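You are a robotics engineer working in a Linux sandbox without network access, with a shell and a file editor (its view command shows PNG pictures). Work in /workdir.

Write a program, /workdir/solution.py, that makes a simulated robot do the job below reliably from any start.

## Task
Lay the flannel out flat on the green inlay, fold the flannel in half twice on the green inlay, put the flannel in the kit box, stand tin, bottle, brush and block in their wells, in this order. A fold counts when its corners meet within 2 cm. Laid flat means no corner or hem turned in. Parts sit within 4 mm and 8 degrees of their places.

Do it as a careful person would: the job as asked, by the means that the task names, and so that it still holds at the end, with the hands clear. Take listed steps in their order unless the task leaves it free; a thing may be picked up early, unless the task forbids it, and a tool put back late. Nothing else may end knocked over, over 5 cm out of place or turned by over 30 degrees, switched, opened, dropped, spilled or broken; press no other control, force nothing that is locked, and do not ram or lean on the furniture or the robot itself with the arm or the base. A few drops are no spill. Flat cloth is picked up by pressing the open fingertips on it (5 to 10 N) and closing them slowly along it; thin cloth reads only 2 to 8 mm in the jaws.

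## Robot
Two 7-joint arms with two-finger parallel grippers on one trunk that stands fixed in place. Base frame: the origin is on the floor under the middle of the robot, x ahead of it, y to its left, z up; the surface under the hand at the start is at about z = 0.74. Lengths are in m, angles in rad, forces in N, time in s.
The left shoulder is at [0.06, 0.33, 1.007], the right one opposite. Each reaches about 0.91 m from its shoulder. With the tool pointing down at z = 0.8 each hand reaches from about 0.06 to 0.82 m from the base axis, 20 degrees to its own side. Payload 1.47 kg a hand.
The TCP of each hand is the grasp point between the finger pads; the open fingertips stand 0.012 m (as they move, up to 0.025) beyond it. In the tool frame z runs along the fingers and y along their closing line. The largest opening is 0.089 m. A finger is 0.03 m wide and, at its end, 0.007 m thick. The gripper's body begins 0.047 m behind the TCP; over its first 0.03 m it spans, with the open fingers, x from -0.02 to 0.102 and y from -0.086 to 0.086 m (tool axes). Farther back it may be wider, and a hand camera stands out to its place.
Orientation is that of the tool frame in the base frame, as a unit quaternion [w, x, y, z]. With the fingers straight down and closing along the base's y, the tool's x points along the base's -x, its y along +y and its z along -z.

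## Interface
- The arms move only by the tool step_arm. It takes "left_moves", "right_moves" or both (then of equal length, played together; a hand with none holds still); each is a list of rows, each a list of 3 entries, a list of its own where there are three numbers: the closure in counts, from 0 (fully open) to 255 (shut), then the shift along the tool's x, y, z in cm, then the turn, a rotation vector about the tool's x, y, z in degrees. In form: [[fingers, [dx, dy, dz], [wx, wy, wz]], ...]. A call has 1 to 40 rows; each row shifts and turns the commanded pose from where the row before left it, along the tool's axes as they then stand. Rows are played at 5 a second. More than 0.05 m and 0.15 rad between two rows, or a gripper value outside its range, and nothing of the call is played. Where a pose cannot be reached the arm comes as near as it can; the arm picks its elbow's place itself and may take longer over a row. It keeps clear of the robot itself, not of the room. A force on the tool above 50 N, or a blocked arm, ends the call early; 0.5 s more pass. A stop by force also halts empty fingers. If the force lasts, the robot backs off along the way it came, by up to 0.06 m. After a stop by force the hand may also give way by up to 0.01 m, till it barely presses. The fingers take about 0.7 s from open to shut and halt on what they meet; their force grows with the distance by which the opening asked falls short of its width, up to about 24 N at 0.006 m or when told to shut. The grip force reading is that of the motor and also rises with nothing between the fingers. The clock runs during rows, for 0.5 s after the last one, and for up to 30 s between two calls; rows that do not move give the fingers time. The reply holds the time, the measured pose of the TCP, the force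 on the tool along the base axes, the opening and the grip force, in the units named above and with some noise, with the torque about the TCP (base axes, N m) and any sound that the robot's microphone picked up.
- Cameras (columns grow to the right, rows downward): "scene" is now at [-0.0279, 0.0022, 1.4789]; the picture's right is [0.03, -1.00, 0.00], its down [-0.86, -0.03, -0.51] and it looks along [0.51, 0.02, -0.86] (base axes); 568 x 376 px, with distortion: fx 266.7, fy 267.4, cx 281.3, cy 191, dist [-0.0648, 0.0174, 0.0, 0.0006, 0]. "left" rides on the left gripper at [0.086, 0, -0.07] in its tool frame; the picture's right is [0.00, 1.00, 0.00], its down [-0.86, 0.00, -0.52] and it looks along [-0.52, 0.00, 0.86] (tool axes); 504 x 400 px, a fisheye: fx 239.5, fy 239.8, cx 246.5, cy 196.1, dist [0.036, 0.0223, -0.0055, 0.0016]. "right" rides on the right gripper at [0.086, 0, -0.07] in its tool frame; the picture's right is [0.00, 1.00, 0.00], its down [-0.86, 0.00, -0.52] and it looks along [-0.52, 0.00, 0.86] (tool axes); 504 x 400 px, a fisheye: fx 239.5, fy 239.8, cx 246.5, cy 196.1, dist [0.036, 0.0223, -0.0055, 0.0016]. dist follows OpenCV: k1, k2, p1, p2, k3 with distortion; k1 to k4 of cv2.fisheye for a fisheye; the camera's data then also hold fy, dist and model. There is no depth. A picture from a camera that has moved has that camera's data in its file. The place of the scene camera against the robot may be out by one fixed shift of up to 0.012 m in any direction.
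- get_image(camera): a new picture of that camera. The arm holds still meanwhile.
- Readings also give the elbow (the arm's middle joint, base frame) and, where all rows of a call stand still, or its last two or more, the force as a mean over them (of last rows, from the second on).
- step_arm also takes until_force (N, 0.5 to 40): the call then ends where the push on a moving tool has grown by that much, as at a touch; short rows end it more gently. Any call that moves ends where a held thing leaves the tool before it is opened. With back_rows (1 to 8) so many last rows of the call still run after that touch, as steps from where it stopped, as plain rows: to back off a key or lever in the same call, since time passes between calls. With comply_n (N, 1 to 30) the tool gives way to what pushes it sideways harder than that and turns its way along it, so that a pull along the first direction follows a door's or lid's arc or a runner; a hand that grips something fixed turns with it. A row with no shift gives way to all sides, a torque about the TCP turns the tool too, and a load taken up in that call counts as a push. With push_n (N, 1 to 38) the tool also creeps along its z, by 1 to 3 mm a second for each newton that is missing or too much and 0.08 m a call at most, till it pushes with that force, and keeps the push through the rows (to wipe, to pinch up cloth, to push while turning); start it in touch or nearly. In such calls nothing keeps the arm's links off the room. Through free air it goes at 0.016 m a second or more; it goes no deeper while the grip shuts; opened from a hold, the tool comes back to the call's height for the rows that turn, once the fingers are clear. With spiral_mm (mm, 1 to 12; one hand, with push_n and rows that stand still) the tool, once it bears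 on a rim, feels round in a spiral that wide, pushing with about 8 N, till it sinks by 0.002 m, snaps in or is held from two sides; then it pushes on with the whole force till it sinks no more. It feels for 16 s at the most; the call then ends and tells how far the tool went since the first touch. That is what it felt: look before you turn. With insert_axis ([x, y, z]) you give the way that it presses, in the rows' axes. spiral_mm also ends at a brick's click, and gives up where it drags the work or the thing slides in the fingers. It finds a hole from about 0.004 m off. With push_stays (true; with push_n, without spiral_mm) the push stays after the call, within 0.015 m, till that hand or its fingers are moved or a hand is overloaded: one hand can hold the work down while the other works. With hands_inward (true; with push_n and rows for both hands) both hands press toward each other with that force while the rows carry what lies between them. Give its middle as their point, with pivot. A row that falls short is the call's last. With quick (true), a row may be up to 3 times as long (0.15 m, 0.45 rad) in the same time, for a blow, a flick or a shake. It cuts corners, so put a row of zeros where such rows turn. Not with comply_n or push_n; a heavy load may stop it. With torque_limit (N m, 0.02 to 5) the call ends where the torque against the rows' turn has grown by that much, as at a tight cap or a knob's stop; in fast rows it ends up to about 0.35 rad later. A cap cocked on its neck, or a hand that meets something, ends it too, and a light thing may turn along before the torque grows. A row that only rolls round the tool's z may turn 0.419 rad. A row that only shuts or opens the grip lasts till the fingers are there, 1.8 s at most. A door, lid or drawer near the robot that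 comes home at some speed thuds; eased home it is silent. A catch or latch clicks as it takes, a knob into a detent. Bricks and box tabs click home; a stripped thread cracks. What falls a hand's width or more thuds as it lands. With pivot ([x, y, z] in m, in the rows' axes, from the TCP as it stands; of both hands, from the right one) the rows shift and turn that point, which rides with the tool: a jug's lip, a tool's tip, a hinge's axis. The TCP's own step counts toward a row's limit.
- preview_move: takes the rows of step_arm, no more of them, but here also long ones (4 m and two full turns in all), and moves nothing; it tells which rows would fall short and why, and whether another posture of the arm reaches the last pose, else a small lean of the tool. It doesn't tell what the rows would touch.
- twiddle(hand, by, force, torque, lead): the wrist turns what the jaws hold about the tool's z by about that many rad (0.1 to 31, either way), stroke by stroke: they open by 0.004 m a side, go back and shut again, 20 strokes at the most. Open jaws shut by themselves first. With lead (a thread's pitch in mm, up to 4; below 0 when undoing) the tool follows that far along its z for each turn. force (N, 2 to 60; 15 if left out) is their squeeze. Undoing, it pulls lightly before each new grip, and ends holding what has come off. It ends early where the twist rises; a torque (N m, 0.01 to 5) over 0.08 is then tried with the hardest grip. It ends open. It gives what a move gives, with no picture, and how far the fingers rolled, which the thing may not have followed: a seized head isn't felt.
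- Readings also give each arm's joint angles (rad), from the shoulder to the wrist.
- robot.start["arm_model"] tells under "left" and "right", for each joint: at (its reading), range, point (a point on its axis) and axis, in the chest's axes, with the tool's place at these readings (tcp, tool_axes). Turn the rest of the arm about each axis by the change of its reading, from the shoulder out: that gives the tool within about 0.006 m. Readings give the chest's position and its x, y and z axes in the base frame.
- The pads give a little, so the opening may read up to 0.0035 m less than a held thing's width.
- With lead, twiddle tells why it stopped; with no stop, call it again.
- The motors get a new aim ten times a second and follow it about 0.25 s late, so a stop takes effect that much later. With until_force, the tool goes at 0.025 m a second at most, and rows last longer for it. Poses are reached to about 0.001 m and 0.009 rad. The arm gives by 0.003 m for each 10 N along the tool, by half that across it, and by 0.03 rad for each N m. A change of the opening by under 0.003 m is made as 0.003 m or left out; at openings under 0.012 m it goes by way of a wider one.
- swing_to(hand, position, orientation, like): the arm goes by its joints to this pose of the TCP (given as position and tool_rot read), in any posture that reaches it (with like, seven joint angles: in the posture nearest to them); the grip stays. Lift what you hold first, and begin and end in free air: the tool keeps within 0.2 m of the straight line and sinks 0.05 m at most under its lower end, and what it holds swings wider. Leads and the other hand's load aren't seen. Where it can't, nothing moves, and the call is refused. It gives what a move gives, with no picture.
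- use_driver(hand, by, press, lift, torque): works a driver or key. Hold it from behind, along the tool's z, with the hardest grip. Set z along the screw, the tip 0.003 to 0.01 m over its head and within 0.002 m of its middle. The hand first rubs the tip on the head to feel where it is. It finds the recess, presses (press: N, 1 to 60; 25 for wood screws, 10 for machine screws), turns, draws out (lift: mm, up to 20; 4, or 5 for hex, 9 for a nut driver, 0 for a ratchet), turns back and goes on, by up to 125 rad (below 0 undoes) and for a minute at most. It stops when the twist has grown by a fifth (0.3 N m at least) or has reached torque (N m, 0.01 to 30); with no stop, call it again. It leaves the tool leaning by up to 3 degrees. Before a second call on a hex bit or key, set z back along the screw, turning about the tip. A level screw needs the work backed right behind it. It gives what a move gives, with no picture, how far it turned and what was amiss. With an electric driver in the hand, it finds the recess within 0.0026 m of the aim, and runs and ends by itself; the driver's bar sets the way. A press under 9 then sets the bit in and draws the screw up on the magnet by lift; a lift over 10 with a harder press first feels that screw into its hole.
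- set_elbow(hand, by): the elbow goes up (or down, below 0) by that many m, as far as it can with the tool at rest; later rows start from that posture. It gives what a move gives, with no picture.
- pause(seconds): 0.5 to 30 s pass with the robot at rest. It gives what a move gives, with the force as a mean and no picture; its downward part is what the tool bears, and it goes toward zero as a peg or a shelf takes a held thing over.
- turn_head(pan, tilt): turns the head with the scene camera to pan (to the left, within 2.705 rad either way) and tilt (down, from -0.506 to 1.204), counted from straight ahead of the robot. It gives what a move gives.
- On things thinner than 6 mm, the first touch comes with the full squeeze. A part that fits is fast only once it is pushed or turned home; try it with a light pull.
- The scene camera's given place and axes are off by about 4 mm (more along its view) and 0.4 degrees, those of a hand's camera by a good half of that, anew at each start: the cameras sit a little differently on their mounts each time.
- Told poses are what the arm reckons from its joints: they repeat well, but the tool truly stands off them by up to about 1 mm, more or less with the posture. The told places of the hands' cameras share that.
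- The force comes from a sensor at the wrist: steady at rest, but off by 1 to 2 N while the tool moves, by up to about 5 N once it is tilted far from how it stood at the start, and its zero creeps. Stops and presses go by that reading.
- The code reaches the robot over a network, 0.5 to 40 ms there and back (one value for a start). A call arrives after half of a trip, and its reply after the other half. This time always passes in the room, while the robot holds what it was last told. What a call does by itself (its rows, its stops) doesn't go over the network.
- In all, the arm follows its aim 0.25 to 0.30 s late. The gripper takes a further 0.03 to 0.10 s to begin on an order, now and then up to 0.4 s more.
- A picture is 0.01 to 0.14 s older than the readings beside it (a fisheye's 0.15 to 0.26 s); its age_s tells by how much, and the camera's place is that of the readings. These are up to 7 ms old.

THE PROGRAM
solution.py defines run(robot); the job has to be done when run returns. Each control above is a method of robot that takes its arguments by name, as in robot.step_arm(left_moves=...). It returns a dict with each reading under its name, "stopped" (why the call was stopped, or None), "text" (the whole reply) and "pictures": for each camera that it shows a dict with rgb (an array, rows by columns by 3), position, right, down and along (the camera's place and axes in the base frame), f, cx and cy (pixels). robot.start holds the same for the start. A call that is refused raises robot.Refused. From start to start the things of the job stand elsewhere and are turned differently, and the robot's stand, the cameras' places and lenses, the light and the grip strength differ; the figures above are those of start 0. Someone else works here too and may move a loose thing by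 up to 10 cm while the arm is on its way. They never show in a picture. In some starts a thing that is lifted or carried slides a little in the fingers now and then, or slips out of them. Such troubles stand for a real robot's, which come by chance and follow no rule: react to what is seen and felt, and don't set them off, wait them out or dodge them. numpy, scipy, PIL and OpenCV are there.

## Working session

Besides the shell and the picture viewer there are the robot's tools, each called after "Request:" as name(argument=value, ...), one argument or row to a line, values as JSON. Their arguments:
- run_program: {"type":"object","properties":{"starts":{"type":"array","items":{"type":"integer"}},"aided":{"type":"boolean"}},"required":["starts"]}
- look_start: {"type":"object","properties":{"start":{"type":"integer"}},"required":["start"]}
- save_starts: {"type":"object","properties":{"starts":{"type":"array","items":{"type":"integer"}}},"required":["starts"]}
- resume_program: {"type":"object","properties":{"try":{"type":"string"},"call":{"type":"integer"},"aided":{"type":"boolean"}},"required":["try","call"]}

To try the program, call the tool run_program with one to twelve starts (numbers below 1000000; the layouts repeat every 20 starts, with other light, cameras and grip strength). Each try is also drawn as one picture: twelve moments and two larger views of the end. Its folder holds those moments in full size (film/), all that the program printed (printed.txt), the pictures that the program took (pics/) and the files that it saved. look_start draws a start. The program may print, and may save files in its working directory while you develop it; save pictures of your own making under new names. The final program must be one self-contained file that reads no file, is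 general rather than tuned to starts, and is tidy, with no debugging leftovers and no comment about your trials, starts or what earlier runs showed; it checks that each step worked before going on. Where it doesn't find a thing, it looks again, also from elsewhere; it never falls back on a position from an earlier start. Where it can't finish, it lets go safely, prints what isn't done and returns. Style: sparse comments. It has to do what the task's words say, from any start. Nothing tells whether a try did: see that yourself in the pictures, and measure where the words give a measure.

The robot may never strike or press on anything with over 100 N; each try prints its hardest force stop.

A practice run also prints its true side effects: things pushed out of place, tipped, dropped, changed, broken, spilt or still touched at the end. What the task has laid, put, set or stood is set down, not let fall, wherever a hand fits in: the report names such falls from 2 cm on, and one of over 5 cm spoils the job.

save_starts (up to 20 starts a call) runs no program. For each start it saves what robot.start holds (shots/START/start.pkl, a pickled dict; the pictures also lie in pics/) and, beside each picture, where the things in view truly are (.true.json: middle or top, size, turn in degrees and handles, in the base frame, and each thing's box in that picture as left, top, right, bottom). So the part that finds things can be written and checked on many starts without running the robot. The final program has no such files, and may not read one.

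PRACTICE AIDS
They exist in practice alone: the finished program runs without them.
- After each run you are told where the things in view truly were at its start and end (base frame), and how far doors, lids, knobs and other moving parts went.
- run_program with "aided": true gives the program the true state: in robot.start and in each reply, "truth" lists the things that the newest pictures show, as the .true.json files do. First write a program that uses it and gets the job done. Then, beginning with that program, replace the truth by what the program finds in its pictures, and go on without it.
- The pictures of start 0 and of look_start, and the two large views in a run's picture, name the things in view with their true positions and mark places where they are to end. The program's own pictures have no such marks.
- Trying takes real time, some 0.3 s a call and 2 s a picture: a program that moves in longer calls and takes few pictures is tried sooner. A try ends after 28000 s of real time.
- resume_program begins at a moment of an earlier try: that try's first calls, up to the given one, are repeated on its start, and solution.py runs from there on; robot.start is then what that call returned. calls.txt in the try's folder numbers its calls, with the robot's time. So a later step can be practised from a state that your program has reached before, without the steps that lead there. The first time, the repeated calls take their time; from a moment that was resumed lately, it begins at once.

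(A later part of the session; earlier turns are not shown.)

```bash
cd /workdir; cat src/00_head.py src/50_cloth.py src/80_pincers.py
```

```text
import itertools

import cv2
import numpy as np
from scipy import ndimage, optimize
from scipy.spatial.transform import Rotation

HANDS = ('left', 'right')
SIDES = {'left': 1, 'right': -1}
EYE = np.array([0.086, 0.0, -0.07])
UP = np.array([0.0, 0.0, 1.0])


class Trouble(Exception):
    """A step could not be done."""


class Unreachable(Trouble):
    """An arm can't take a pose."""


def unit(v):
    v = np.asarray(v, float)
    return v / (np.linalg.norm(v) + 1e-12)


def norm(v):
    return float(np.linalg.norm(v))


def wrap(deg, period=360.0):
    return (deg + period / 2) % period - period / 2


def bearing(v):
    return float(np.degrees(np.arctan2(v[1], v[0])))


def toward(deg):
    return np.array([np.cos(np.radians(deg)), np.sin(np.radians(deg))])


def across(v):
    return np.array([-v[1], v[0]], float)


def at(xy, z):
    return np.array([xy[0], xy[1], z], float)


def ramp(x, zero, one):
    return np.clip((x - zero) / (one - zero), 0.0, 1.0)


def turn(rotvec):
    return cv2.Rodrigues(np.asarray(rotvec, float))[0]


def turn_of(R):
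    return Rotation.from_matrix(R).as_rotvec()


def spin(deg):
    return turn(UP * np.radians(deg))


def aim(heading, lean=(0.0, 0.0)):
    """Tool axes with the camera side toward a heading and the fingers leaning off the plumb line (degrees)."""
    tilt = turn(np.radians([lean[1], -lean[0], 0.0]))
    return tilt @ spin(heading) @ np.diag([1.0, -1.0, -1.0])


def aim_of(R):
    z = R[:, 2]
    lean = unit(z[:2]) * np.degrees(np.arctan2(norm(z[:2]), -z[2]))
    return bearing(turn(np.radians([-lean[1], lean[0], 0.0])) @ R[:, 0]), lean


SIDE = 0.312


class Shape:
    """The flannel's silhouette on the table, with its pointed places."""

    def __init__(self, grid, mask):
        self.grid, self.mask = grid, mask
        self.area = mask.sum() * grid.cell ** 2
        self.mid = grid.xy[mask].mean(0)
        line = ndimage.gaussian_filter1d(grid.outline(mask), 1.0, axis=0, mode='wrap')
        if np.sum(line[:, 0] * np.roll(line[:, 1], -1) - line[:, 1] * np.roll(line[:, 0], -1)) < 0:
            line = line[::-1]
        arc = np.r_[0, np.cumsum(np.linalg.norm(np.diff(line, axis=0, append=line[:1]), axis=1))]
        even = np.arange(0, arc[-1], 0.002)
        self.line = np.stack([np.interp(even, arc, np.r_[c, c[0]]) for c in line.T], -1)

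    def cover(self, xy, radius):
        offsets = self.grid.cell * (np.argwhere(disc(radius / self.grid.cell)) - np.ceil(radius / self.grid.cell))
        return float(self.grid.read(self.mask, xy + offsets).mean())

    def tips(self, widest=140):
        """Convex vertices as (place, inward direction, angle)."""
        a, b = np.roll(self.line, 11, 0) - self.line, np.roll(self.line, -11, 0) - self.line
        angle = np.degrees(np.arctan2(b[:, 0] * a[:, 1] - b[:, 1] * a[:, 0], np.sum(a * b, 1))) % 360
        peaks = np.flatnonzero((angle == ndimage.minimum_filter1d(angle, 19, mode='wrap')) & (angle < widest))
        return [(self.line[i], unit(unit(a[i]) + unit(b[i])), angle[i]) for i in peaks]

    def bulge(self, a, b):
        """How far the outline strays from the straight line between two of its points."""
        i, j = sorted(np.argmin(np.linalg.norm(self.line - end, axis=1)) for end in (a, b))
        off = np.abs((self.line - a) @ across(unit(b - a)))
        return min(off[i:j + 1].max(), np.r_[off[j:], off[:i + 1]].max())

    def pinch_near(self, xy, closing, opening, share=0.6):
        """The pinch nearest to a place at which both fingertips stand on cloth."""
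        steps = np.arange(-0.06, 0.0601, 0.002)
        spots = xy + np.stack(np.meshgrid(steps, steps), -1).reshape(-1, 2)
        pad = np.array([u * across(closing) + v * closing for u in np.linspace(-0.014, 0.014, 8) for v in (-0.002, 0.002)])
        stand = [self.grid.read(self.mask, spots[:, None] + pad + s * (opening / 2 + 0.003) * closing).mean(1)
                 for s in (-1, 1)]
        cost = np.linalg.norm(spots - xy, axis=1) + 0.3 * np.maximum(share - np.minimum(*stand), 0)
        return spots[np.argmin(cost)]


class Quad:
    """The four-sided figure that fits a silhouette, with its corners counterclockwise."""

    def __init__(self, shape):
        line = np.roll(shape.line, -np.argmax(np.linalg.norm(shape.line - shape.mid, axis=1)), 0)
        opposite = np.argmax(np.linalg.norm(line - line[0], axis=1))
        off = (line - line[0]) @ across(line[opposite] - line[0])
        ends = [0, np.argmin(off[:opposite]), opposite, opposite + np.argmax(off[opposite:]), len(line)]
        edges = []
        for i, j in zip(ends, ends[1:]):
            part = line[np.linspace(0.9 * i + 0.1 * j, 0.1 * i + 0.9 * j, 60).astype(int) % len(line)]
            normal = np.linalg.svd(part - part.mean(0))[2][1]
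            edges.append(np.r_[normal, normal @ part.mean(0)])
        pairs = np.stack([np.roll(edges, 1, 0), edges], 1)
        self.corners = np.array([np.linalg.lstsq(pair[:, :2], pair[:, 2], rcond=None)[0] for pair in pairs])
        following = np.roll(self.corners, -1, 0)
        self.mid, self.middles = self.corners.mean(0), (self.corners + following) / 2
        self.sides = np.linalg.norm(following - self.corners, axis=1)
        self.diagonals = np.linalg.norm(self.corners[:2] - self.corners[2:], axis=1)
        self.blunt = max(np.linalg.norm(line - corner, axis=1).min() for corner in self.corners)
        self.stray = np.abs(line @ np.array(edges)[:, :2].T - np.array(edges)[:, 2]).min(1).max()

    def facing(self, direction):
        """The number of the side that faces most toward a direction."""
        return int(np.argmax([unit(middle - self.mid) @ direction for middle in self.middles]))


def cloth_plan(table, cam, height=0.003):
    """Plan views of where a picture shows the flannel, and of where it can tell."""
    grid, z = table.grid, table.z + height
    sure = (cam.blue < -0.52) & (cam.red > 0.2) & (cam.red < 0.56) & (cam.value > 25) & ~cam.hidden
    likely = (cam.red > 0.19) & (cam.blue < -0.2) & (cam.value > 12) & ~cam.hidden
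    sure, likely = (grid.warp(cam, image, z) > 0.5 for image in (sure, likely))
    on_inlay = np.all((grid.xy > table.low + 0.006) & (grid.xy < table.high - 0.006), -1)
    sure = largest(grow(shrink(sure, 1), 2)) & sure
    mask = sure | (likely & on_inlay & grow(sure, 5))
    mask = ndimage.binary_fill_holes(shrink(grow(mask, 1.5), 1.5))
    return largest(mask), grid.warp(cam, cam.hidden, z, 1.0) < 0.5
TIP = 0.025
PINCH = 0.04
ONE_LAYER, TWO_LAYERS = 0.0012, 0.0026
CLOSING = [PINCH, PINCH, PINCH, 0.031, 0.022, 0.0135, 0, 0]
OPENING = [0, 0, 0.014, 0.022, 0.03, 0.038, 0.046, 0.046]


def low_edge(R):
    """Where along their width leaning fingertips bear on the table."""
    return -0.015 * float(np.clip(12 * R[2, 0], -1, 1))


class Hold:
    """Two pinches on the flannel, and how the hands stand to the line from the right one to the left one."""

    def __init__(self, poses, apart=0.0):
        self.apart = apart
        self.edge = {h: low_edge(R) for h, (_, R) in poses.items()}
        left, right = ((poses[h][0] + poses[h][1] @ (self.edge[h], 0, TIP))[:2] for h in HANDS)
        self.mid, self.angle, self.span = (left + right) / 2, bearing(left - right), norm(left - right)
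        self.turn = {h: aim_of(R)[0] - self.angle for h, (_, R) in poses.items()}


class Pincers:
    """Pinches cloth up, carries it and lets it go, with one hand or both."""

    def __init__(self, scene):
        self.scene, self.table, self.rig = scene, scene.table, scene.rig

    def pose(self, hand, xy, z, heading, lean=(0.0, 0.0), edge=None):
        """The tool pose with the fingertips at a height over a place; near the table both are equally high."""
        def place(R):
            x = low_edge(R) if edge is None else edge
            return at(xy, self.table.z + z + 0.015 * abs(R[2, 0]) + x * R[2, 0]) - R @ (x, 0, TIP)

        if z < 0.02:
            try:
                return self.rig.reach(hand, place, heading, lean, toward(heading))
            except Unreachable:
                pass
        p, R = self.rig.reach(hand, place, heading, lean)
        if z < 0.005 and abs(R[2, 1]) > 0.11:
            raise Unreachable
        return p, R

    def pair(self, hold, mid, z, angle, span=None, roll=0.0, sway=0.0):
        """Both hands' poses in a hold, their wrists leaning ahead by roll and to the left by sway."""
        e = toward(angle)
        return {h: self.pose(h, mid + SIDES[h] * e * (span or hold.span) / 2, z, angle + hold.turn[h],
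                             roll * across(e) - (SIDES[h] * hold.apart + sway) * e, hold.edge[h]) for h in HANDS}

    def glide(self, hold, start, end, **lean):
        """Stages between two (middle, height, angle) of a hold."""
        (mid0, z0, angle0), (mid1, z1, angle1) = start, end
        twist = wrap(angle1 - angle0)
        n = int(max(norm(mid1 - mid0) / 0.1, abs(z1 - z0) / 0.12, abs(twist) / 11)) + 1
        return [self.pair(hold, mid0 + u * (mid1 - mid0), z0 + u * (z1 - z0), angle0 + u * twist, **lean)
                for u in np.arange(1, n + 1) / n]

    def poses(self):
        return {h: (self.rig.place(h), self.rig.axes(h)) for h in HANDS}

    def raised(self, poses, height, opening=None):
        return {h: (p + UP * height, R, opening) for h, (p, R) in poses.items()}

    def ways(self, stages):
        return {h: [stage[h] for stage in stages] for h in stages[0]}

    def clearance(self, hand, q, opening):
        points, radii = self.rig.balls(hand, q, opening)
        return np.min(self.scene.distance(points[2:]) - radii[2:])

    def feasible(self, stages, start=None):
        """Whether the arms can go through the stages, from where they are or from some poses."""
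        if start and not self.fits(start):
            return False
        q = {h: self.rig.joints(h) for h in HANDS}
        q.update({h: self.rig.posture(h, *pose) for h, pose in (start or {}).items()})
        if any(joints is None for joints in q.values()):
            return False
        state = start and {h: (*pose, PINCH) for h, pose in {**self.poses(), **start}.items()}
        poses = self.rig.route(self.ways(stages), start=state)
        return self.rig.rehearse(poses, q, self.clearance)[0] > (0.006 if start else 0.0)

    def holding(self, hands=HANDS):
        return all(self.rig.opening[h] == 0 and self.rig.width(h) > 0.0007 for h in hands)

    def go(self, stages, step=0.035, **options):
        """Carry the cloth through the stages; tells whether it is still held at their end."""
        if not self.feasible(stages):
            return False
        stopped = self.rig.move(self.ways(stages), step, 0.1, **options)
        return not stopped and self.rig.arrived(self.ways(stages)) and self.holding(stages[0])

    def hover(self, poses, opening=PINCH):
        ways = self.ways([self.raised(poses, 0.09, opening)])
        if self.rig.fly(ways, drift=0.3):
            return True
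        if len(poses) == 2:
            self.table.park()
            return all(self.rig.fly({h: ways[h]}, drift=0.3) for h in ('right', 'left'))
        return False

    def fits(self, poses):
        """Whether the open fingers stand clear of the box and the things."""
        fingers = finger_balls(PINCH)
        return all(np.min(self.scene.distance(p + fingers[:, :3] @ R.T) - fingers[:, 3]) > 0.012 for p, R in poses.values())

    def press(self, hands, openings, force, staying=None):
        """Keep the fingertips on the table with a force while the jaws move.

        A hand with a direction in staying moves so that its finger on that side stays where it stands.
        """
        moves = {}
        for hand in hands:
            way = self.rig.axes(hand).T @ at((staying or {}).get(hand, (0, 0)), 0) * 100
            steps = -np.diff(np.maximum(np.r_[self.rig.opening[hand], openings], 0.003)) / 2
            moves[hand + '_moves'] = [[counts(w), (way * s).tolist(), [0, 0, 0]] for w, s in zip(openings, steps)]
            self.rig.opening[hand] = openings[-1]
        self.rig.call('step_arm', push_n=force, **moves)

    def pinch(self, tries, force, least=None, staying=None):
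        """Pinch at one set of poses after the other, until each hand holds at least its thickness of cloth."""
        todo = list(tries[0])
        for poses in tries:
            poses = {h: poses[h] for h in todo}
            self.rig.move(self.ways([self.raised(poses, 0.03, PINCH), poses]), 0.03)
            self.press(todo, CLOSING, force, staying)
            shut = {h: (poses[h][0] + at((staying or {}).get(h, (0, 0)), 0) * 0.0185, poses[h][1]) for h in todo}
            self.rig.move(self.ways([self.raised(shut, 0.035)]), rest=3)
            todo = [h for h in todo if self.rig.width(h) < (least or {}).get(h, ONE_LAYER)]
            if not todo:
                return True
            partly = [h for h in todo if self.holding([h])]
            if partly:
                self.rig.move({h: [shut[h]] for h in partly}, 0.012)
                self.press(partly, OPENING, 6, staying)
        return False

    def release(self, hands=HANDS, onward=(0.0, 0.0)):
        """Open a little and lift the hands away."""
        self.rig.move({h: [(None, None, 0.022), (None, None), (self.rig.place(h) + at(onward, 0.03), None),
                           (self.rig.place(h) + at(onward, 0.1), None)] for h in hands})

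    def abandon(self, home):
        """Bring whatever is still held back over the inlay, lower it and let go."""
        rig = self.rig
        hands = [h for h in HANDS if self.holding([h])]
        for hand in HANDS:
            if hand not in hands and rig.place(hand)[2] < self.table.z + 0.1:
                self.release([hand])
        try:
            if len(hands) == 2:
                hold = Hold(self.poses(), 15.0 * (norm(rig.place('left') - rig.place('right')) < 0.2))
                low = rig.place('left')[2] < self.table.z + 0.12 and self.table.on_inlay(hold.mid)
                high = (hold.mid, 0.3, hold.angle)
                stages = [self.pair(hold, hold.mid, 0.02, hold.angle)] if low else [
                    self.pair(hold, *high), *self.glide(hold, high, (home - (0.08, 0), 0.3, 90)),
                    *self.glide(hold, (home - (0.08, 0), 0.3, 90), (home + (0.06, 0), 0.03, 90))]
                self.go(stages)
            elif hands:
                hand, p = hands[0], rig.place(hands[0])
                self.table.park(*set(HANDS) - {hand})
                heading, side = aim_of(rig.axes(hand))[0], np.array([0, SIDES[hand]])
                low = p[2] < self.table.z + 0.12 and self.table.on_inlay(p)
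                spots = [(p, 0.02)] if low else [(p, 0.42), (home - 0.1 * side, 0.42), (home + 0.1 * side, 0.03)]
                self.go([{hand: self.pose(hand, xy[:2], z, heading)} for xy, z in spots])
        except Unreachable:
            pass
        if hands:
            self.release(hands)
```

```bash
cd /workdir; cat src/85_flannel.py src/90_run.py
```

```text
# Ways of the fingertips while they lay hanging cloth down: distance along the table, and height.
LAY_FLAT = [(-0.32, 0.35), (-0.31, 0.29), (-0.21, 0.175), (-0.1, 0.065), (-0.02, 0.028)]
CORNER, TUCK, ROUNDS = 0.03, 0.0, 16
LAY_FOLD = [(-0.24, 0.15), (-0.14, 0.115), (-0.07, 0.07), (-0.025, 0.033), (0.0, 0.008)]
LAY_IN_BOX = [(-0.13, 0.14), (-0.05, 0.11), (0.0, 0.07), (0.035, 0.035), (0.058, 0.016)]
FLIPS = [(0, 0), (0, 180), (180, 0), (180, 180)]


class Flannel:
    """Lays the flannel flat, folds it twice and puts it in the box."""

    def __init__(self, scene):
        self.scene, self.table, self.rig = scene, scene.table, scene.rig
        self.hands = Pincers(scene)
        self.home = self.work_place()
        self.let_go_at = []

    def work_place(self):
        """The middle of the flat flannel: as near to the right hand as the things beside the inlay allow."""
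        edge = np.array([(x, -SIDE / 2, self.table.z + 0.02) for x in np.linspace(-0.17, 0.19, 19)])
        for dy in np.arange(-0.03, 0.0701, 0.01):
            home = self.table.mid + (np.clip(0.47 - self.table.mid[0], -0.06, -0.01), dy)
            if self.scene.distance(edge + at(home, 0)).min() > 0.055:
                break
        return home

    def see(self, hand, xy, height=0.42, thickness=0.003):
        """The silhouette from straight above a place, and whether all of it shows."""
        for heading in (0, -90 * SIDES[hand], 90 * SIDES[hand]):
            cam = self.table.view(hand, xy - 0.1 * height * toward(heading), height, heading, 10.0, 0.04)
            if cam:
                mask, known = cloth_plan(self.table, cam, thickness)
                if mask.sum() * self.table.grid.cell ** 2 < 0.002:
                    break
                return Shape(self.table.grid, mask), not (grow(mask, 2) & ~known).any()
        return None, False

    def overview(self, xy=None, height=0.42, thickness=0.003):
        """The whole silhouette, looked for in other places too if it isn't at the expected one."""
        spots = [self.home if xy is None else xy, self.table.mid + (0, 0.15), self.scene.box.mid, self.table.mid]
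        for spot in spots:
            for _ in range(3):
                hand = 'left' if spot[1] > self.table.low[1] + 0.08 else 'right'
                self.table.park(*set(HANDS) - {hand})
                shape, whole = self.see(hand, spot, height, thickness)
                if shape is None:
                    break
                if whole and norm(shape.mid - spot) < 0.25 * height:
                    return shape
                spot, height = shape.mid, 0.46
            if shape:
                return shape
        raise Trouble('the flannel is not to be seen')

    def closer(self, shape, hand, tip):
        """The silhouette and a tip of it as a hovering hand sees them; no tip if it has gone."""
        mask, known = cloth_plan(self.table, self.table.look(hand))
        near = known & (np.linalg.norm(self.table.grid.xy - tip, axis=-1) < 0.09)
        if not (mask & near).any():
            return shape, None
        shape = Shape(self.table.grid, largest(np.where(near, mask, shape.mask)))
        for places, reach in (([place for place, _, _ in shape.tips(155)], 0.03), (shape.line, 0.02)):
            seen = min(places, key=lambda place: norm(place - tip), default=tip + 1)
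            if norm(seen - tip) < reach:
                return shape, seen
        return shape, None

    def unmoved(self, shape, poses, thickness=0.003):
        """Whether the hovering hands see the flannel where it was."""
        for hand, (p, _) in poses.items():
            mask, known = cloth_plan(self.table, self.table.look(hand), thickness)
            near = known & (np.linalg.norm(self.table.grid.xy - p[:2], axis=-1) < 0.11)
            if shrink((mask ^ shape.mask) & near, 2).sum() * self.table.grid.cell ** 2 > 0.00015:
                return False
        return True

    def pinch_tips(self, shape, tips, offsets, headings, staying=None):
        """Pinch the flannel at some offsets from its tips, as seen from close by."""
        def poses(deeper):
            spots = {h: shape.pinch_near(tips[h] + offsets[h], across(toward(headings[h])), PINCH, 0.7) for h in tips}
            return {h: self.hands.pose(h, xy + deeper * unit(shape.mid - xy), 0.004, headings[h]) for h, xy in spots.items()}

        tips = dict(tips)
        if not self.hands.hover(poses(0.0)):
            return False
        for hand in tips:
            shape, tips[hand] = self.closer(shape, hand, tips[hand])
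            if tips[hand] is None:
                return False
        return self.hands.pinch([poses(deeper) for deeper in (0.0, 0.006, 0.014)], 8, staying=staying)

    def draw_out(self, shape, tips):
        """Hang the flannel from the first tip that the left hand can take and draw it out across the inlay."""
        hands, way = self.hands, toward(58)
        start = self.home + (-0.12, -0.16)
        for tip, inward, _ in tips:
            for flip in (0, 180):
                heading = bearing(-inward) + flip
                try:
                    pinch = {'left': hands.pose('left', tip + 0.02 * inward, 0.004, heading)}
                    stages = [hands.raised(pinch, 0.2)] + [
                        {'left': hands.pose('left', start + u * way, z, 58 + flip)}
                        for u, z in ((0.0, 0.445), (0.39, 0.045), (0.45, 0.011))]
                except Unreachable:
                    continue
                if abs(wrap(heading - self.rig.azimuth('left', tip))) < 160 and hands.feasible(stages, pinch):
                    held = self.pinch_tips(shape, {'left': tip}, {'left': 0.0}, {'left': heading})
                    return held and hands.go(stages, 0.04)
        return False

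    def lay_flat(self, hold, end, side, span=None):
        """Stages that hang the flannel from a hold and lay it out to an end, ahead (side 1) or toward the robot."""
        span = span or hold.span
        hang = (end + (side * LAY_FLAT[0][0], 0), LAY_FLAT[0][1], 90)
        rise = [self.hands.pair(hold, hold.mid, 0.12, hold.angle), *self.hands.glide(hold, (hold.mid, 0.12, hold.angle), hang)]
        lay = [self.hands.pair(hold, end + (side * u, 0), z, 90, span) for u, z in LAY_FLAT]
        return rise, lay + [self.hands.pair(hold, end, 0.007, 90, span - TUCK)]

    def hang_and_lay(self, end, side, taut):
        """Lift what both hands hold, draw it taut and lay it out."""
        hands, rig = self.hands, self.rig
        hold = Hold(hands.poses())
        if not hands.go(self.lay_flat(hold, end, side)[0], 0.04, rest=2):
            return False
        span = hold.span
        if span < taut - 0.008:
            before = norm(rig.place('left') - rig.place('right'))
            felt = rig.move(hands.ways(self.lay_flat(hold, end, side, taut)[1][:1]), 0.02, until_force=2.0)
            span += norm(rig.place('left') - rig.place('right')) - before - (0.006 if felt else 0.0)
        lay = self.lay_flat(hold, end, side, span)[1]
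        if not hands.holding() or not hands.go(lay):
            return False
        self.let_go_at = [p[:2] for p, _ in lay[-1].values()]
        return True

    def spread(self, shape, tips, offsets, headings, staying, side):
        """Hang the flannel from the ends of a hem, lay it out and smooth those corners outward."""
        hands = self.hands
        if not self.pinch_tips(shape, tips, offsets, headings, staying):
            return False
        if not self.hang_and_lay(self.home + (side * 0.144, 0), side, SIDE - 2 * CORNER - PINCH + 0.003):
            return False
        hands.press(HANDS, OPENING, 5, {h: np.array([0, -SIDES[h] * (1 + TUCK / 0.043)]) for h in HANDS})
        self.rig.move({h: [(self.rig.place(h) + UP * 0.1, None)] for h in HANDS})
        return True

    def open_heap(self, shape):
        """Draw the flannel out by a tip, take a second one a side's length away, and spread it between them."""
        hands = self.hands
        tips = shape.tips()
        tips.sort(key=lambda tip: shape.cover(tip[0], 0.05) + 0.05 * sum(norm(tip[0] - other[0]) < 0.07 for other in tips))
        for last in (False, True):
            if not self.draw_out(shape, tips):
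                return False
            held = self.rig.place('left')[:2]
            views = (self.table.view('right', held + offset, 0.34, -45, 0.0, 0.04) for offset in ((-0.11, -0.33), (-0.1, -0.38)))
            cam = next(filter(None, views), None)
            mask = cloth_plan(self.table, cam)[0] if cam else None
            if cam is None or mask.sum() < 500:
                return False
            shape = Shape(self.table.grid, mask)
            tips = sorted(shape.tips(150), key=lambda tip: -norm(tip[0] - held))
            if last or not tips or norm(tips[0][0] - held) > 0.33:
                break
            hands.release(['left'], 0.02 * toward(58))
            self.table.park('right')
        tips = [tip for tip, _, _ in tips if norm(tip - held) > 0.19]
        end = np.array([np.clip(0.57, self.table.mid[0] + 0.01, self.table.mid[0] + 0.08), self.home[1] + 0.05])
        for tip in sorted(tips, key=lambda tip: 2 * abs(norm(tip - held) - 0.285) + shape.cover(tip, 0.04)):
            for heading in bearing(held - tip) + np.array([0, 180]):
                try:
                    pinch = {'left': hands.poses()['left'], 'right': hands.pose('right', tip, 0.004, heading)}
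                    if not hands.feasible(sum(self.lay_flat(Hold(pinch), end, 1), []), pinch):
                        continue
                except Unreachable:
                    continue
                held = self.pinch_tips(shape, {'right': tip}, {'right': 0.0}, {'right': heading})
                if not held or not self.hang_and_lay(end, 1, 0.35):
                    return False
                hands.release(HANDS, (0.02, 0.0))
                return True
        return False

    def hems(self, shape):
        """Pairs of tips that look like the two ends of one hem, the likeliest first."""
        found = []
        for (a, _, angle_a), (b, _, angle_b) in itertools.combinations(shape.tips(125), 2):
            length, bulge = norm(a - b), shape.bulge(a, b)
            if 0.26 < length < 0.335 and bulge < 0.03:
                cost = 8 * abs(length - SIDE + 0.004) + 6 * bulge + (abs(angle_a - 92) + abs(angle_b - 92)) / 200
                cost += 0.2 * sum(norm(end - spot) < 0.07 for end in (a, b) for spot in self.let_go_at)
                found.append((cost, a, b))
        return [(a, b) for _, a, b in sorted(found, key=lambda hem: hem[0])]

    def plan_spread(self, shape):
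        """The likeliest hem that the hands can take, as the arguments of spread."""
        hands = self.hands
        for ends in self.hems(shape):
            for a, b in sorted((ends, ends[::-1]), key=lambda pair: pair[1][1] - pair[0][1]):
                e = unit(a - b)
                side = 1 if across(e) @ (shape.mid - a) > 0 else -1
                tips, staying = {'left': a, 'right': b}, {h: -SIDES[h] * e for h in HANDS}
                offsets = {h: 0.012 * side * across(e) + CORNER * staying[h] for h in HANDS}
                for flips in FLIPS if abs(wrap(bearing(e) - 90)) < 115 else []:
                    headings = {h: bearing(e) - 90 + flip for h, flip in zip(HANDS, flips)}
                    try:
                        wide, shut = ({h: hands.pose(h, tips[h] + offsets[h] + slide * staying[h], 0.004, headings[h])
                                       for h in HANDS} for slide in (0.0, PINCH / 2))
                        stages = self.lay_flat(Hold(shut), self.home + (side * 0.144, 0), side)
                    except Unreachable:
                        continue
                    if hands.feasible([shut, *stages[0], *stages[1]], wide):
                        return tips, offsets, headings, staying, side
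        return None

    def square_up(self, shape, quad):
        """Smooth a skewed flannel outward along its short diagonal."""
        k = int(np.argmin(quad.diagonals))
        a, b = sorted(quad.corners[[k, k + 2]], key=lambda corner: -corner[1])
        e, pull = unit(a - b), np.ptp(quad.diagonals) / 4 + 0.004
        for turns in itertools.product((90, -90, 0, 180), repeat=2):
            try:
                down, out = ({h: self.hands.pose(h, corner + SIDES[h] * e * (slide - 0.03), 0.003, bearing(e) + by)
                              for h, corner, by in zip(HANDS, (a, b), turns)} for slide in (0.0, pull))
            except Unreachable:
                continue
            if self.hands.feasible([out, self.hands.raised(out, 0.09)], down):
                if self.hands.hover(down, 0.02) and self.unmoved(shape, down):
                    self.rig.move(self.hands.ways([down]), 0.03)
                    self.rig.move(self.hands.ways([down] * 2 + [out] * 3), 0.003, push_n=6)
                    self.rig.move({h: [(self.rig.place(h) + UP * 0.09, None)] for h in HANDS}, 0.02)
                return

    def fetch(self, shape):
        """Bring the flannel back onto the inlay."""
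        hands, grid = self.hands, self.table.grid
        hand = 'left' if shape.mid[1] > self.table.low[1] + 0.1 else 'right'
        inside = np.minimum(ndimage.distance_transform_edt(shape.mask) * grid.cell, 0.03)[shape.mask]
        spots = grid.xy[shape.mask]
        level = np.minimum(self.scene.distance(np.c_[spots, np.full(len(spots), self.table.z + Box.RIM)]), 0.022)
        spot = spots[np.argmax(inside + level - 0.02 * np.linalg.norm(spots - shape.mid, axis=1))]
        for heading in self.rig.azimuth(hand, spot) + np.array([0, 60, -60, 120, -120]):
            pinch = {hand: hands.pose(hand, spot, 0.004, heading)}
            if hands.feasible([hands.raised(pinch, 0.05), hands.raised(pinch, 0.2)], pinch) and hands.hover(pinch):
                self.rig.move(hands.ways([pinch]), 0.005, until_force=4)
                hands.pinch([{hand: hands.poses()[hand]}] * 2, 8)
                hands.go([{hand: hands.pose(hand, spot, 0.2, heading)}])
                return

    def is_flat(self, shape, quad):
        on_inlay = all(self.table.on_inlay(corner, 0.004) for corner in quad.corners)
        return on_inlay and np.abs(quad.sides - SIDE).max() < 0.013 and quad.blunt < 0.012 and quad.stray < 0.009

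    def flatten(self):
        """Work the flannel until it lies flat and square; gives its silhouette."""
        spreads = squarings = 0
        for _ in range(ROUNDS):
            shape = self.overview()
            quad = Quad(shape)
            try:
                if self.is_flat(shape, quad):
                    if np.ptp(quad.diagonals) < 0.007 or squarings == 3:
                        return shape
                    squarings += 1
                    self.square_up(shape, quad)
                    continue
                plan = self.plan_spread(shape) if spreads < 5 and shape.area > 0.38 * SIDE ** 2 else None
                spreads, squarings = spreads + 1 if plan else 0, 0
                if plan:
                    done = self.spread(shape, *plan)
                elif self.table.on_inlay(shape.mid, 0.04):
                    done = self.open_heap(shape)
                else:
                    done = self.fetch(shape)
            except Unreachable:
                done = False
            if not done:
                self.hands.abandon(self.home)
        raise Trouble('the flannel does not lie flat')

    def fold(self, shape, spots, apart, mid, angle, rolls, least=None):
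        """Pinch a line up, so that the flannel hangs in two halves, and lay it down with that line at a place."""
        hands, onward = self.hands, toward(angle - 90)

        def stages(hold):
            hang = (mid + LAY_FOLD[0][0] * onward, 0.175, angle)
            rise = [hands.pair(hold, hold.mid, z, hold.angle) for z in (0.09, 0.17)]
            rise += hands.glide(hold, (hold.mid, 0.175, hold.angle), hang)
            return rise, [hands.pair(hold, mid + u * onward, z, angle, roll=roll) for (u, z), roll in zip(LAY_FOLD, rolls)]

        e = unit(spots[0][0] - spots[0][1])
        for flips in [(0, 180)] if apart else FLIPS:
            try:
                tries = [{h: hands.pose(h, xy + 0.002 * across(e), 0.003, bearing(e) + flip, -SIDES[h] * apart * e)
                          for h, xy, flip in zip(HANDS, ends, flips)} for ends in spots]
                if not hands.feasible(sum(stages(Hold(tries[0], apart)), []), tries[0]):
                    continue
                if not hands.hover(tries[0]) or not self.unmoved(shape, tries[0]):
                    return False
                if not hands.pinch(tries, 10 if least else 8, least):
                    break
                rise, lay = stages(Hold(hands.poses(), apart))
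            except Unreachable:
                continue
            if hands.go(rise, 0.03, rest=2) and hands.go(lay, 0.025):
                hands.release(HANDS, 0.02 * onward if rolls[-1] else (0.0, 0.0))
                return True
            break
        hands.abandon(self.home)
        return False

    def fold_once(self, shape):
        quad = Quad(shape)
        k = quad.facing(toward(88))
        a, b = quad.middles[k], quad.middles[k - 2]
        spots = [(a - inset * unit(a - b), b + inset * unit(a - b)) for inset in (0.013, 0.018, 0.024)]
        mid = self.home + (0.01, 0) + 0.06 * toward(-65)
        self.fold(shape, spots, 0.0, mid, 25, (0, 0, 5, 10, 15))
        return mid - 0.06 * toward(-65)

    def fold_twice(self, shape):
        quad = Quad(shape)
        k = min(np.argsort(quad.sides)[2:], key=lambda side: -quad.middles[side] @ toward(115))
        hem, e = quad.middles[k], across(unit(quad.middles[k - 1] - quad.middles[k - 3]))
        e *= np.sign(e @ toward(115))
        spots = [(hem - inset * e, hem - 0.146 * e) for inset in (0.004, 0.004, 0.001, 0.008)]
        mid = self.home + (0.09, -0.05)
        self.fold(shape, spots, 15.0, mid, 90, (0,) * 5, {'left': TWO_LAYERS})
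        return mid - (0.055, 0)

    def is_folded(self, shape, times):
        """Whether the silhouette is as small and trim as it is when the corners meet."""
        quad = Quad(shape)
        short, long = np.sort(quad.sides).reshape(2, 2)
        over = np.r_[2 * (short - SIDE / 2), long - SIDE if times == 1 else 2 * (long - SIDE / 2)]
        return over.min() > -0.025 and over.max() < 0.03 and quad.blunt < 0.016 and quad.stray < 0.014

    def scoop(self, poses, back):
        """Close on a fold from beyond it, with the inner fingers staying where they stand."""
        hands = self.hands
        self.rig.move(hands.ways([hands.raised(poses, 0.035, 0.036), poses]), 0.02)
        hands.press(HANDS, [0.036, 0.036, 0.03, 0.025, 0.019, 0.0135, 0, 0, 0], 7, {h: 0.9 * back for h in HANDS})

    def into_box(self, shape):
        """Take the folded flannel by its fold and slide it into the box over the near rim."""
        hands, box, quad = self.hands, self.scene.box, Quad(shape)
        k = quad.facing(toward(0))
        e = unit(quad.corners[(k + 1) % 4] - quad.corners[k])
        back, bay = across(e), box.world(Box.BAY)
        poses = {h: hands.pose(h, quad.middles[k] + 0.013 * back + SIDES[h] * 0.069 * e, 0.006,
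                               bearing(SIDES[h] * e), 7 * back - SIDES[h] * 15 * e) for h in HANDS}

        def stages(hold, angle, height, sway, roll):
            onward = toward(angle - 90)
            lifted, over = (hold.mid + 0.1 * back, height, hold.angle), (bay + LAY_IN_BOX[0][0] * onward, height, angle)
            rise = [hands.pair(hold, hold.mid + u * back, z, hold.angle) for u, z in ((0.01, 0.045), (0.05, 0.12), (0.1, 0.19))]
            carry = [hands.pair(hold, *lifted, roll=roll), *hands.glide(hold, lifted, over, roll=roll, sway=sway)]
            lay = [hands.pair(hold, bay + u * onward, z, angle, roll=roll * share, sway=sway)
                   for (u, z), share in zip(LAY_IN_BOX, (1.0, 0.8, 0.6, 0.4, 0.3))]
            return rise, carry, lay

        square = wrap(box.yaw - 85, 90) + 85
        for way in itertools.product(square + np.array([0, 5, -5, 10, -10]), (0.26, 0.22), (0, 10, 18), (0, 15, 30, 40)):
            try:
                if not hands.feasible(sum(stages(Hold(poses, 15.0), *way), []), poses):
                    continue
                if not hands.hover(poses, 0.036) or not self.unmoved(shape, poses, 0.008):
                    return
                self.scoop(poses, back)
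                hold = Hold(hands.poses(), 15.0)
                hold.span -= 0.004
                rise, carry, lay = stages(hold, *way)
            except Unreachable:
                continue
            if hands.go(rise, 0.03) and hands.go(carry, 0.03) and hands.go(lay, 0.02, until_force=12):
                hands.release()
                return
            break
        hands.abandon(self.home)

    def is_in_box(self, shape):
        return np.abs(self.scene.box.local(shape.line) - Box.BAY).max() < 0.106 and self.is_folded(shape, 2)

    def put_away(self):
        for _ in range(5):
            shape = self.flatten()
            shape = self.overview(self.fold_once(shape), 0.42, 0.005)
            if not self.is_folded(shape, 1):
                continue
            shape = self.overview(self.fold_twice(shape), 0.26, 0.008)
            if not self.is_folded(shape, 2):
                continue
            self.scene.find_box()
            self.into_box(shape)
            if self.is_in_box(self.overview(self.scene.box.world(Box.BAY), 0.3, 0.016)):
                return
        raise Trouble('the flannel is not folded in the box')
def run(robot):
    rig = Rig(robot)
    table = Table(rig)
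    table.survey(table.read(Cam(robot.start['pictures']['scene']), 'scene'))
    table.calibrate()
    scene = Scene(table)
    scene.survey([kind.name for kind in KINDS])
    try:
        Flannel(scene).put_away()
        if ITEMS:
            table.park('left')
            scene.survey([kind.name for kind in KINDS])
            scene.study_box('tin')
            for kind in KINDS:
                Stower(scene).stow(kind)
    except Trouble as trouble:
        print('Not done:', trouble)
    table.park()
```

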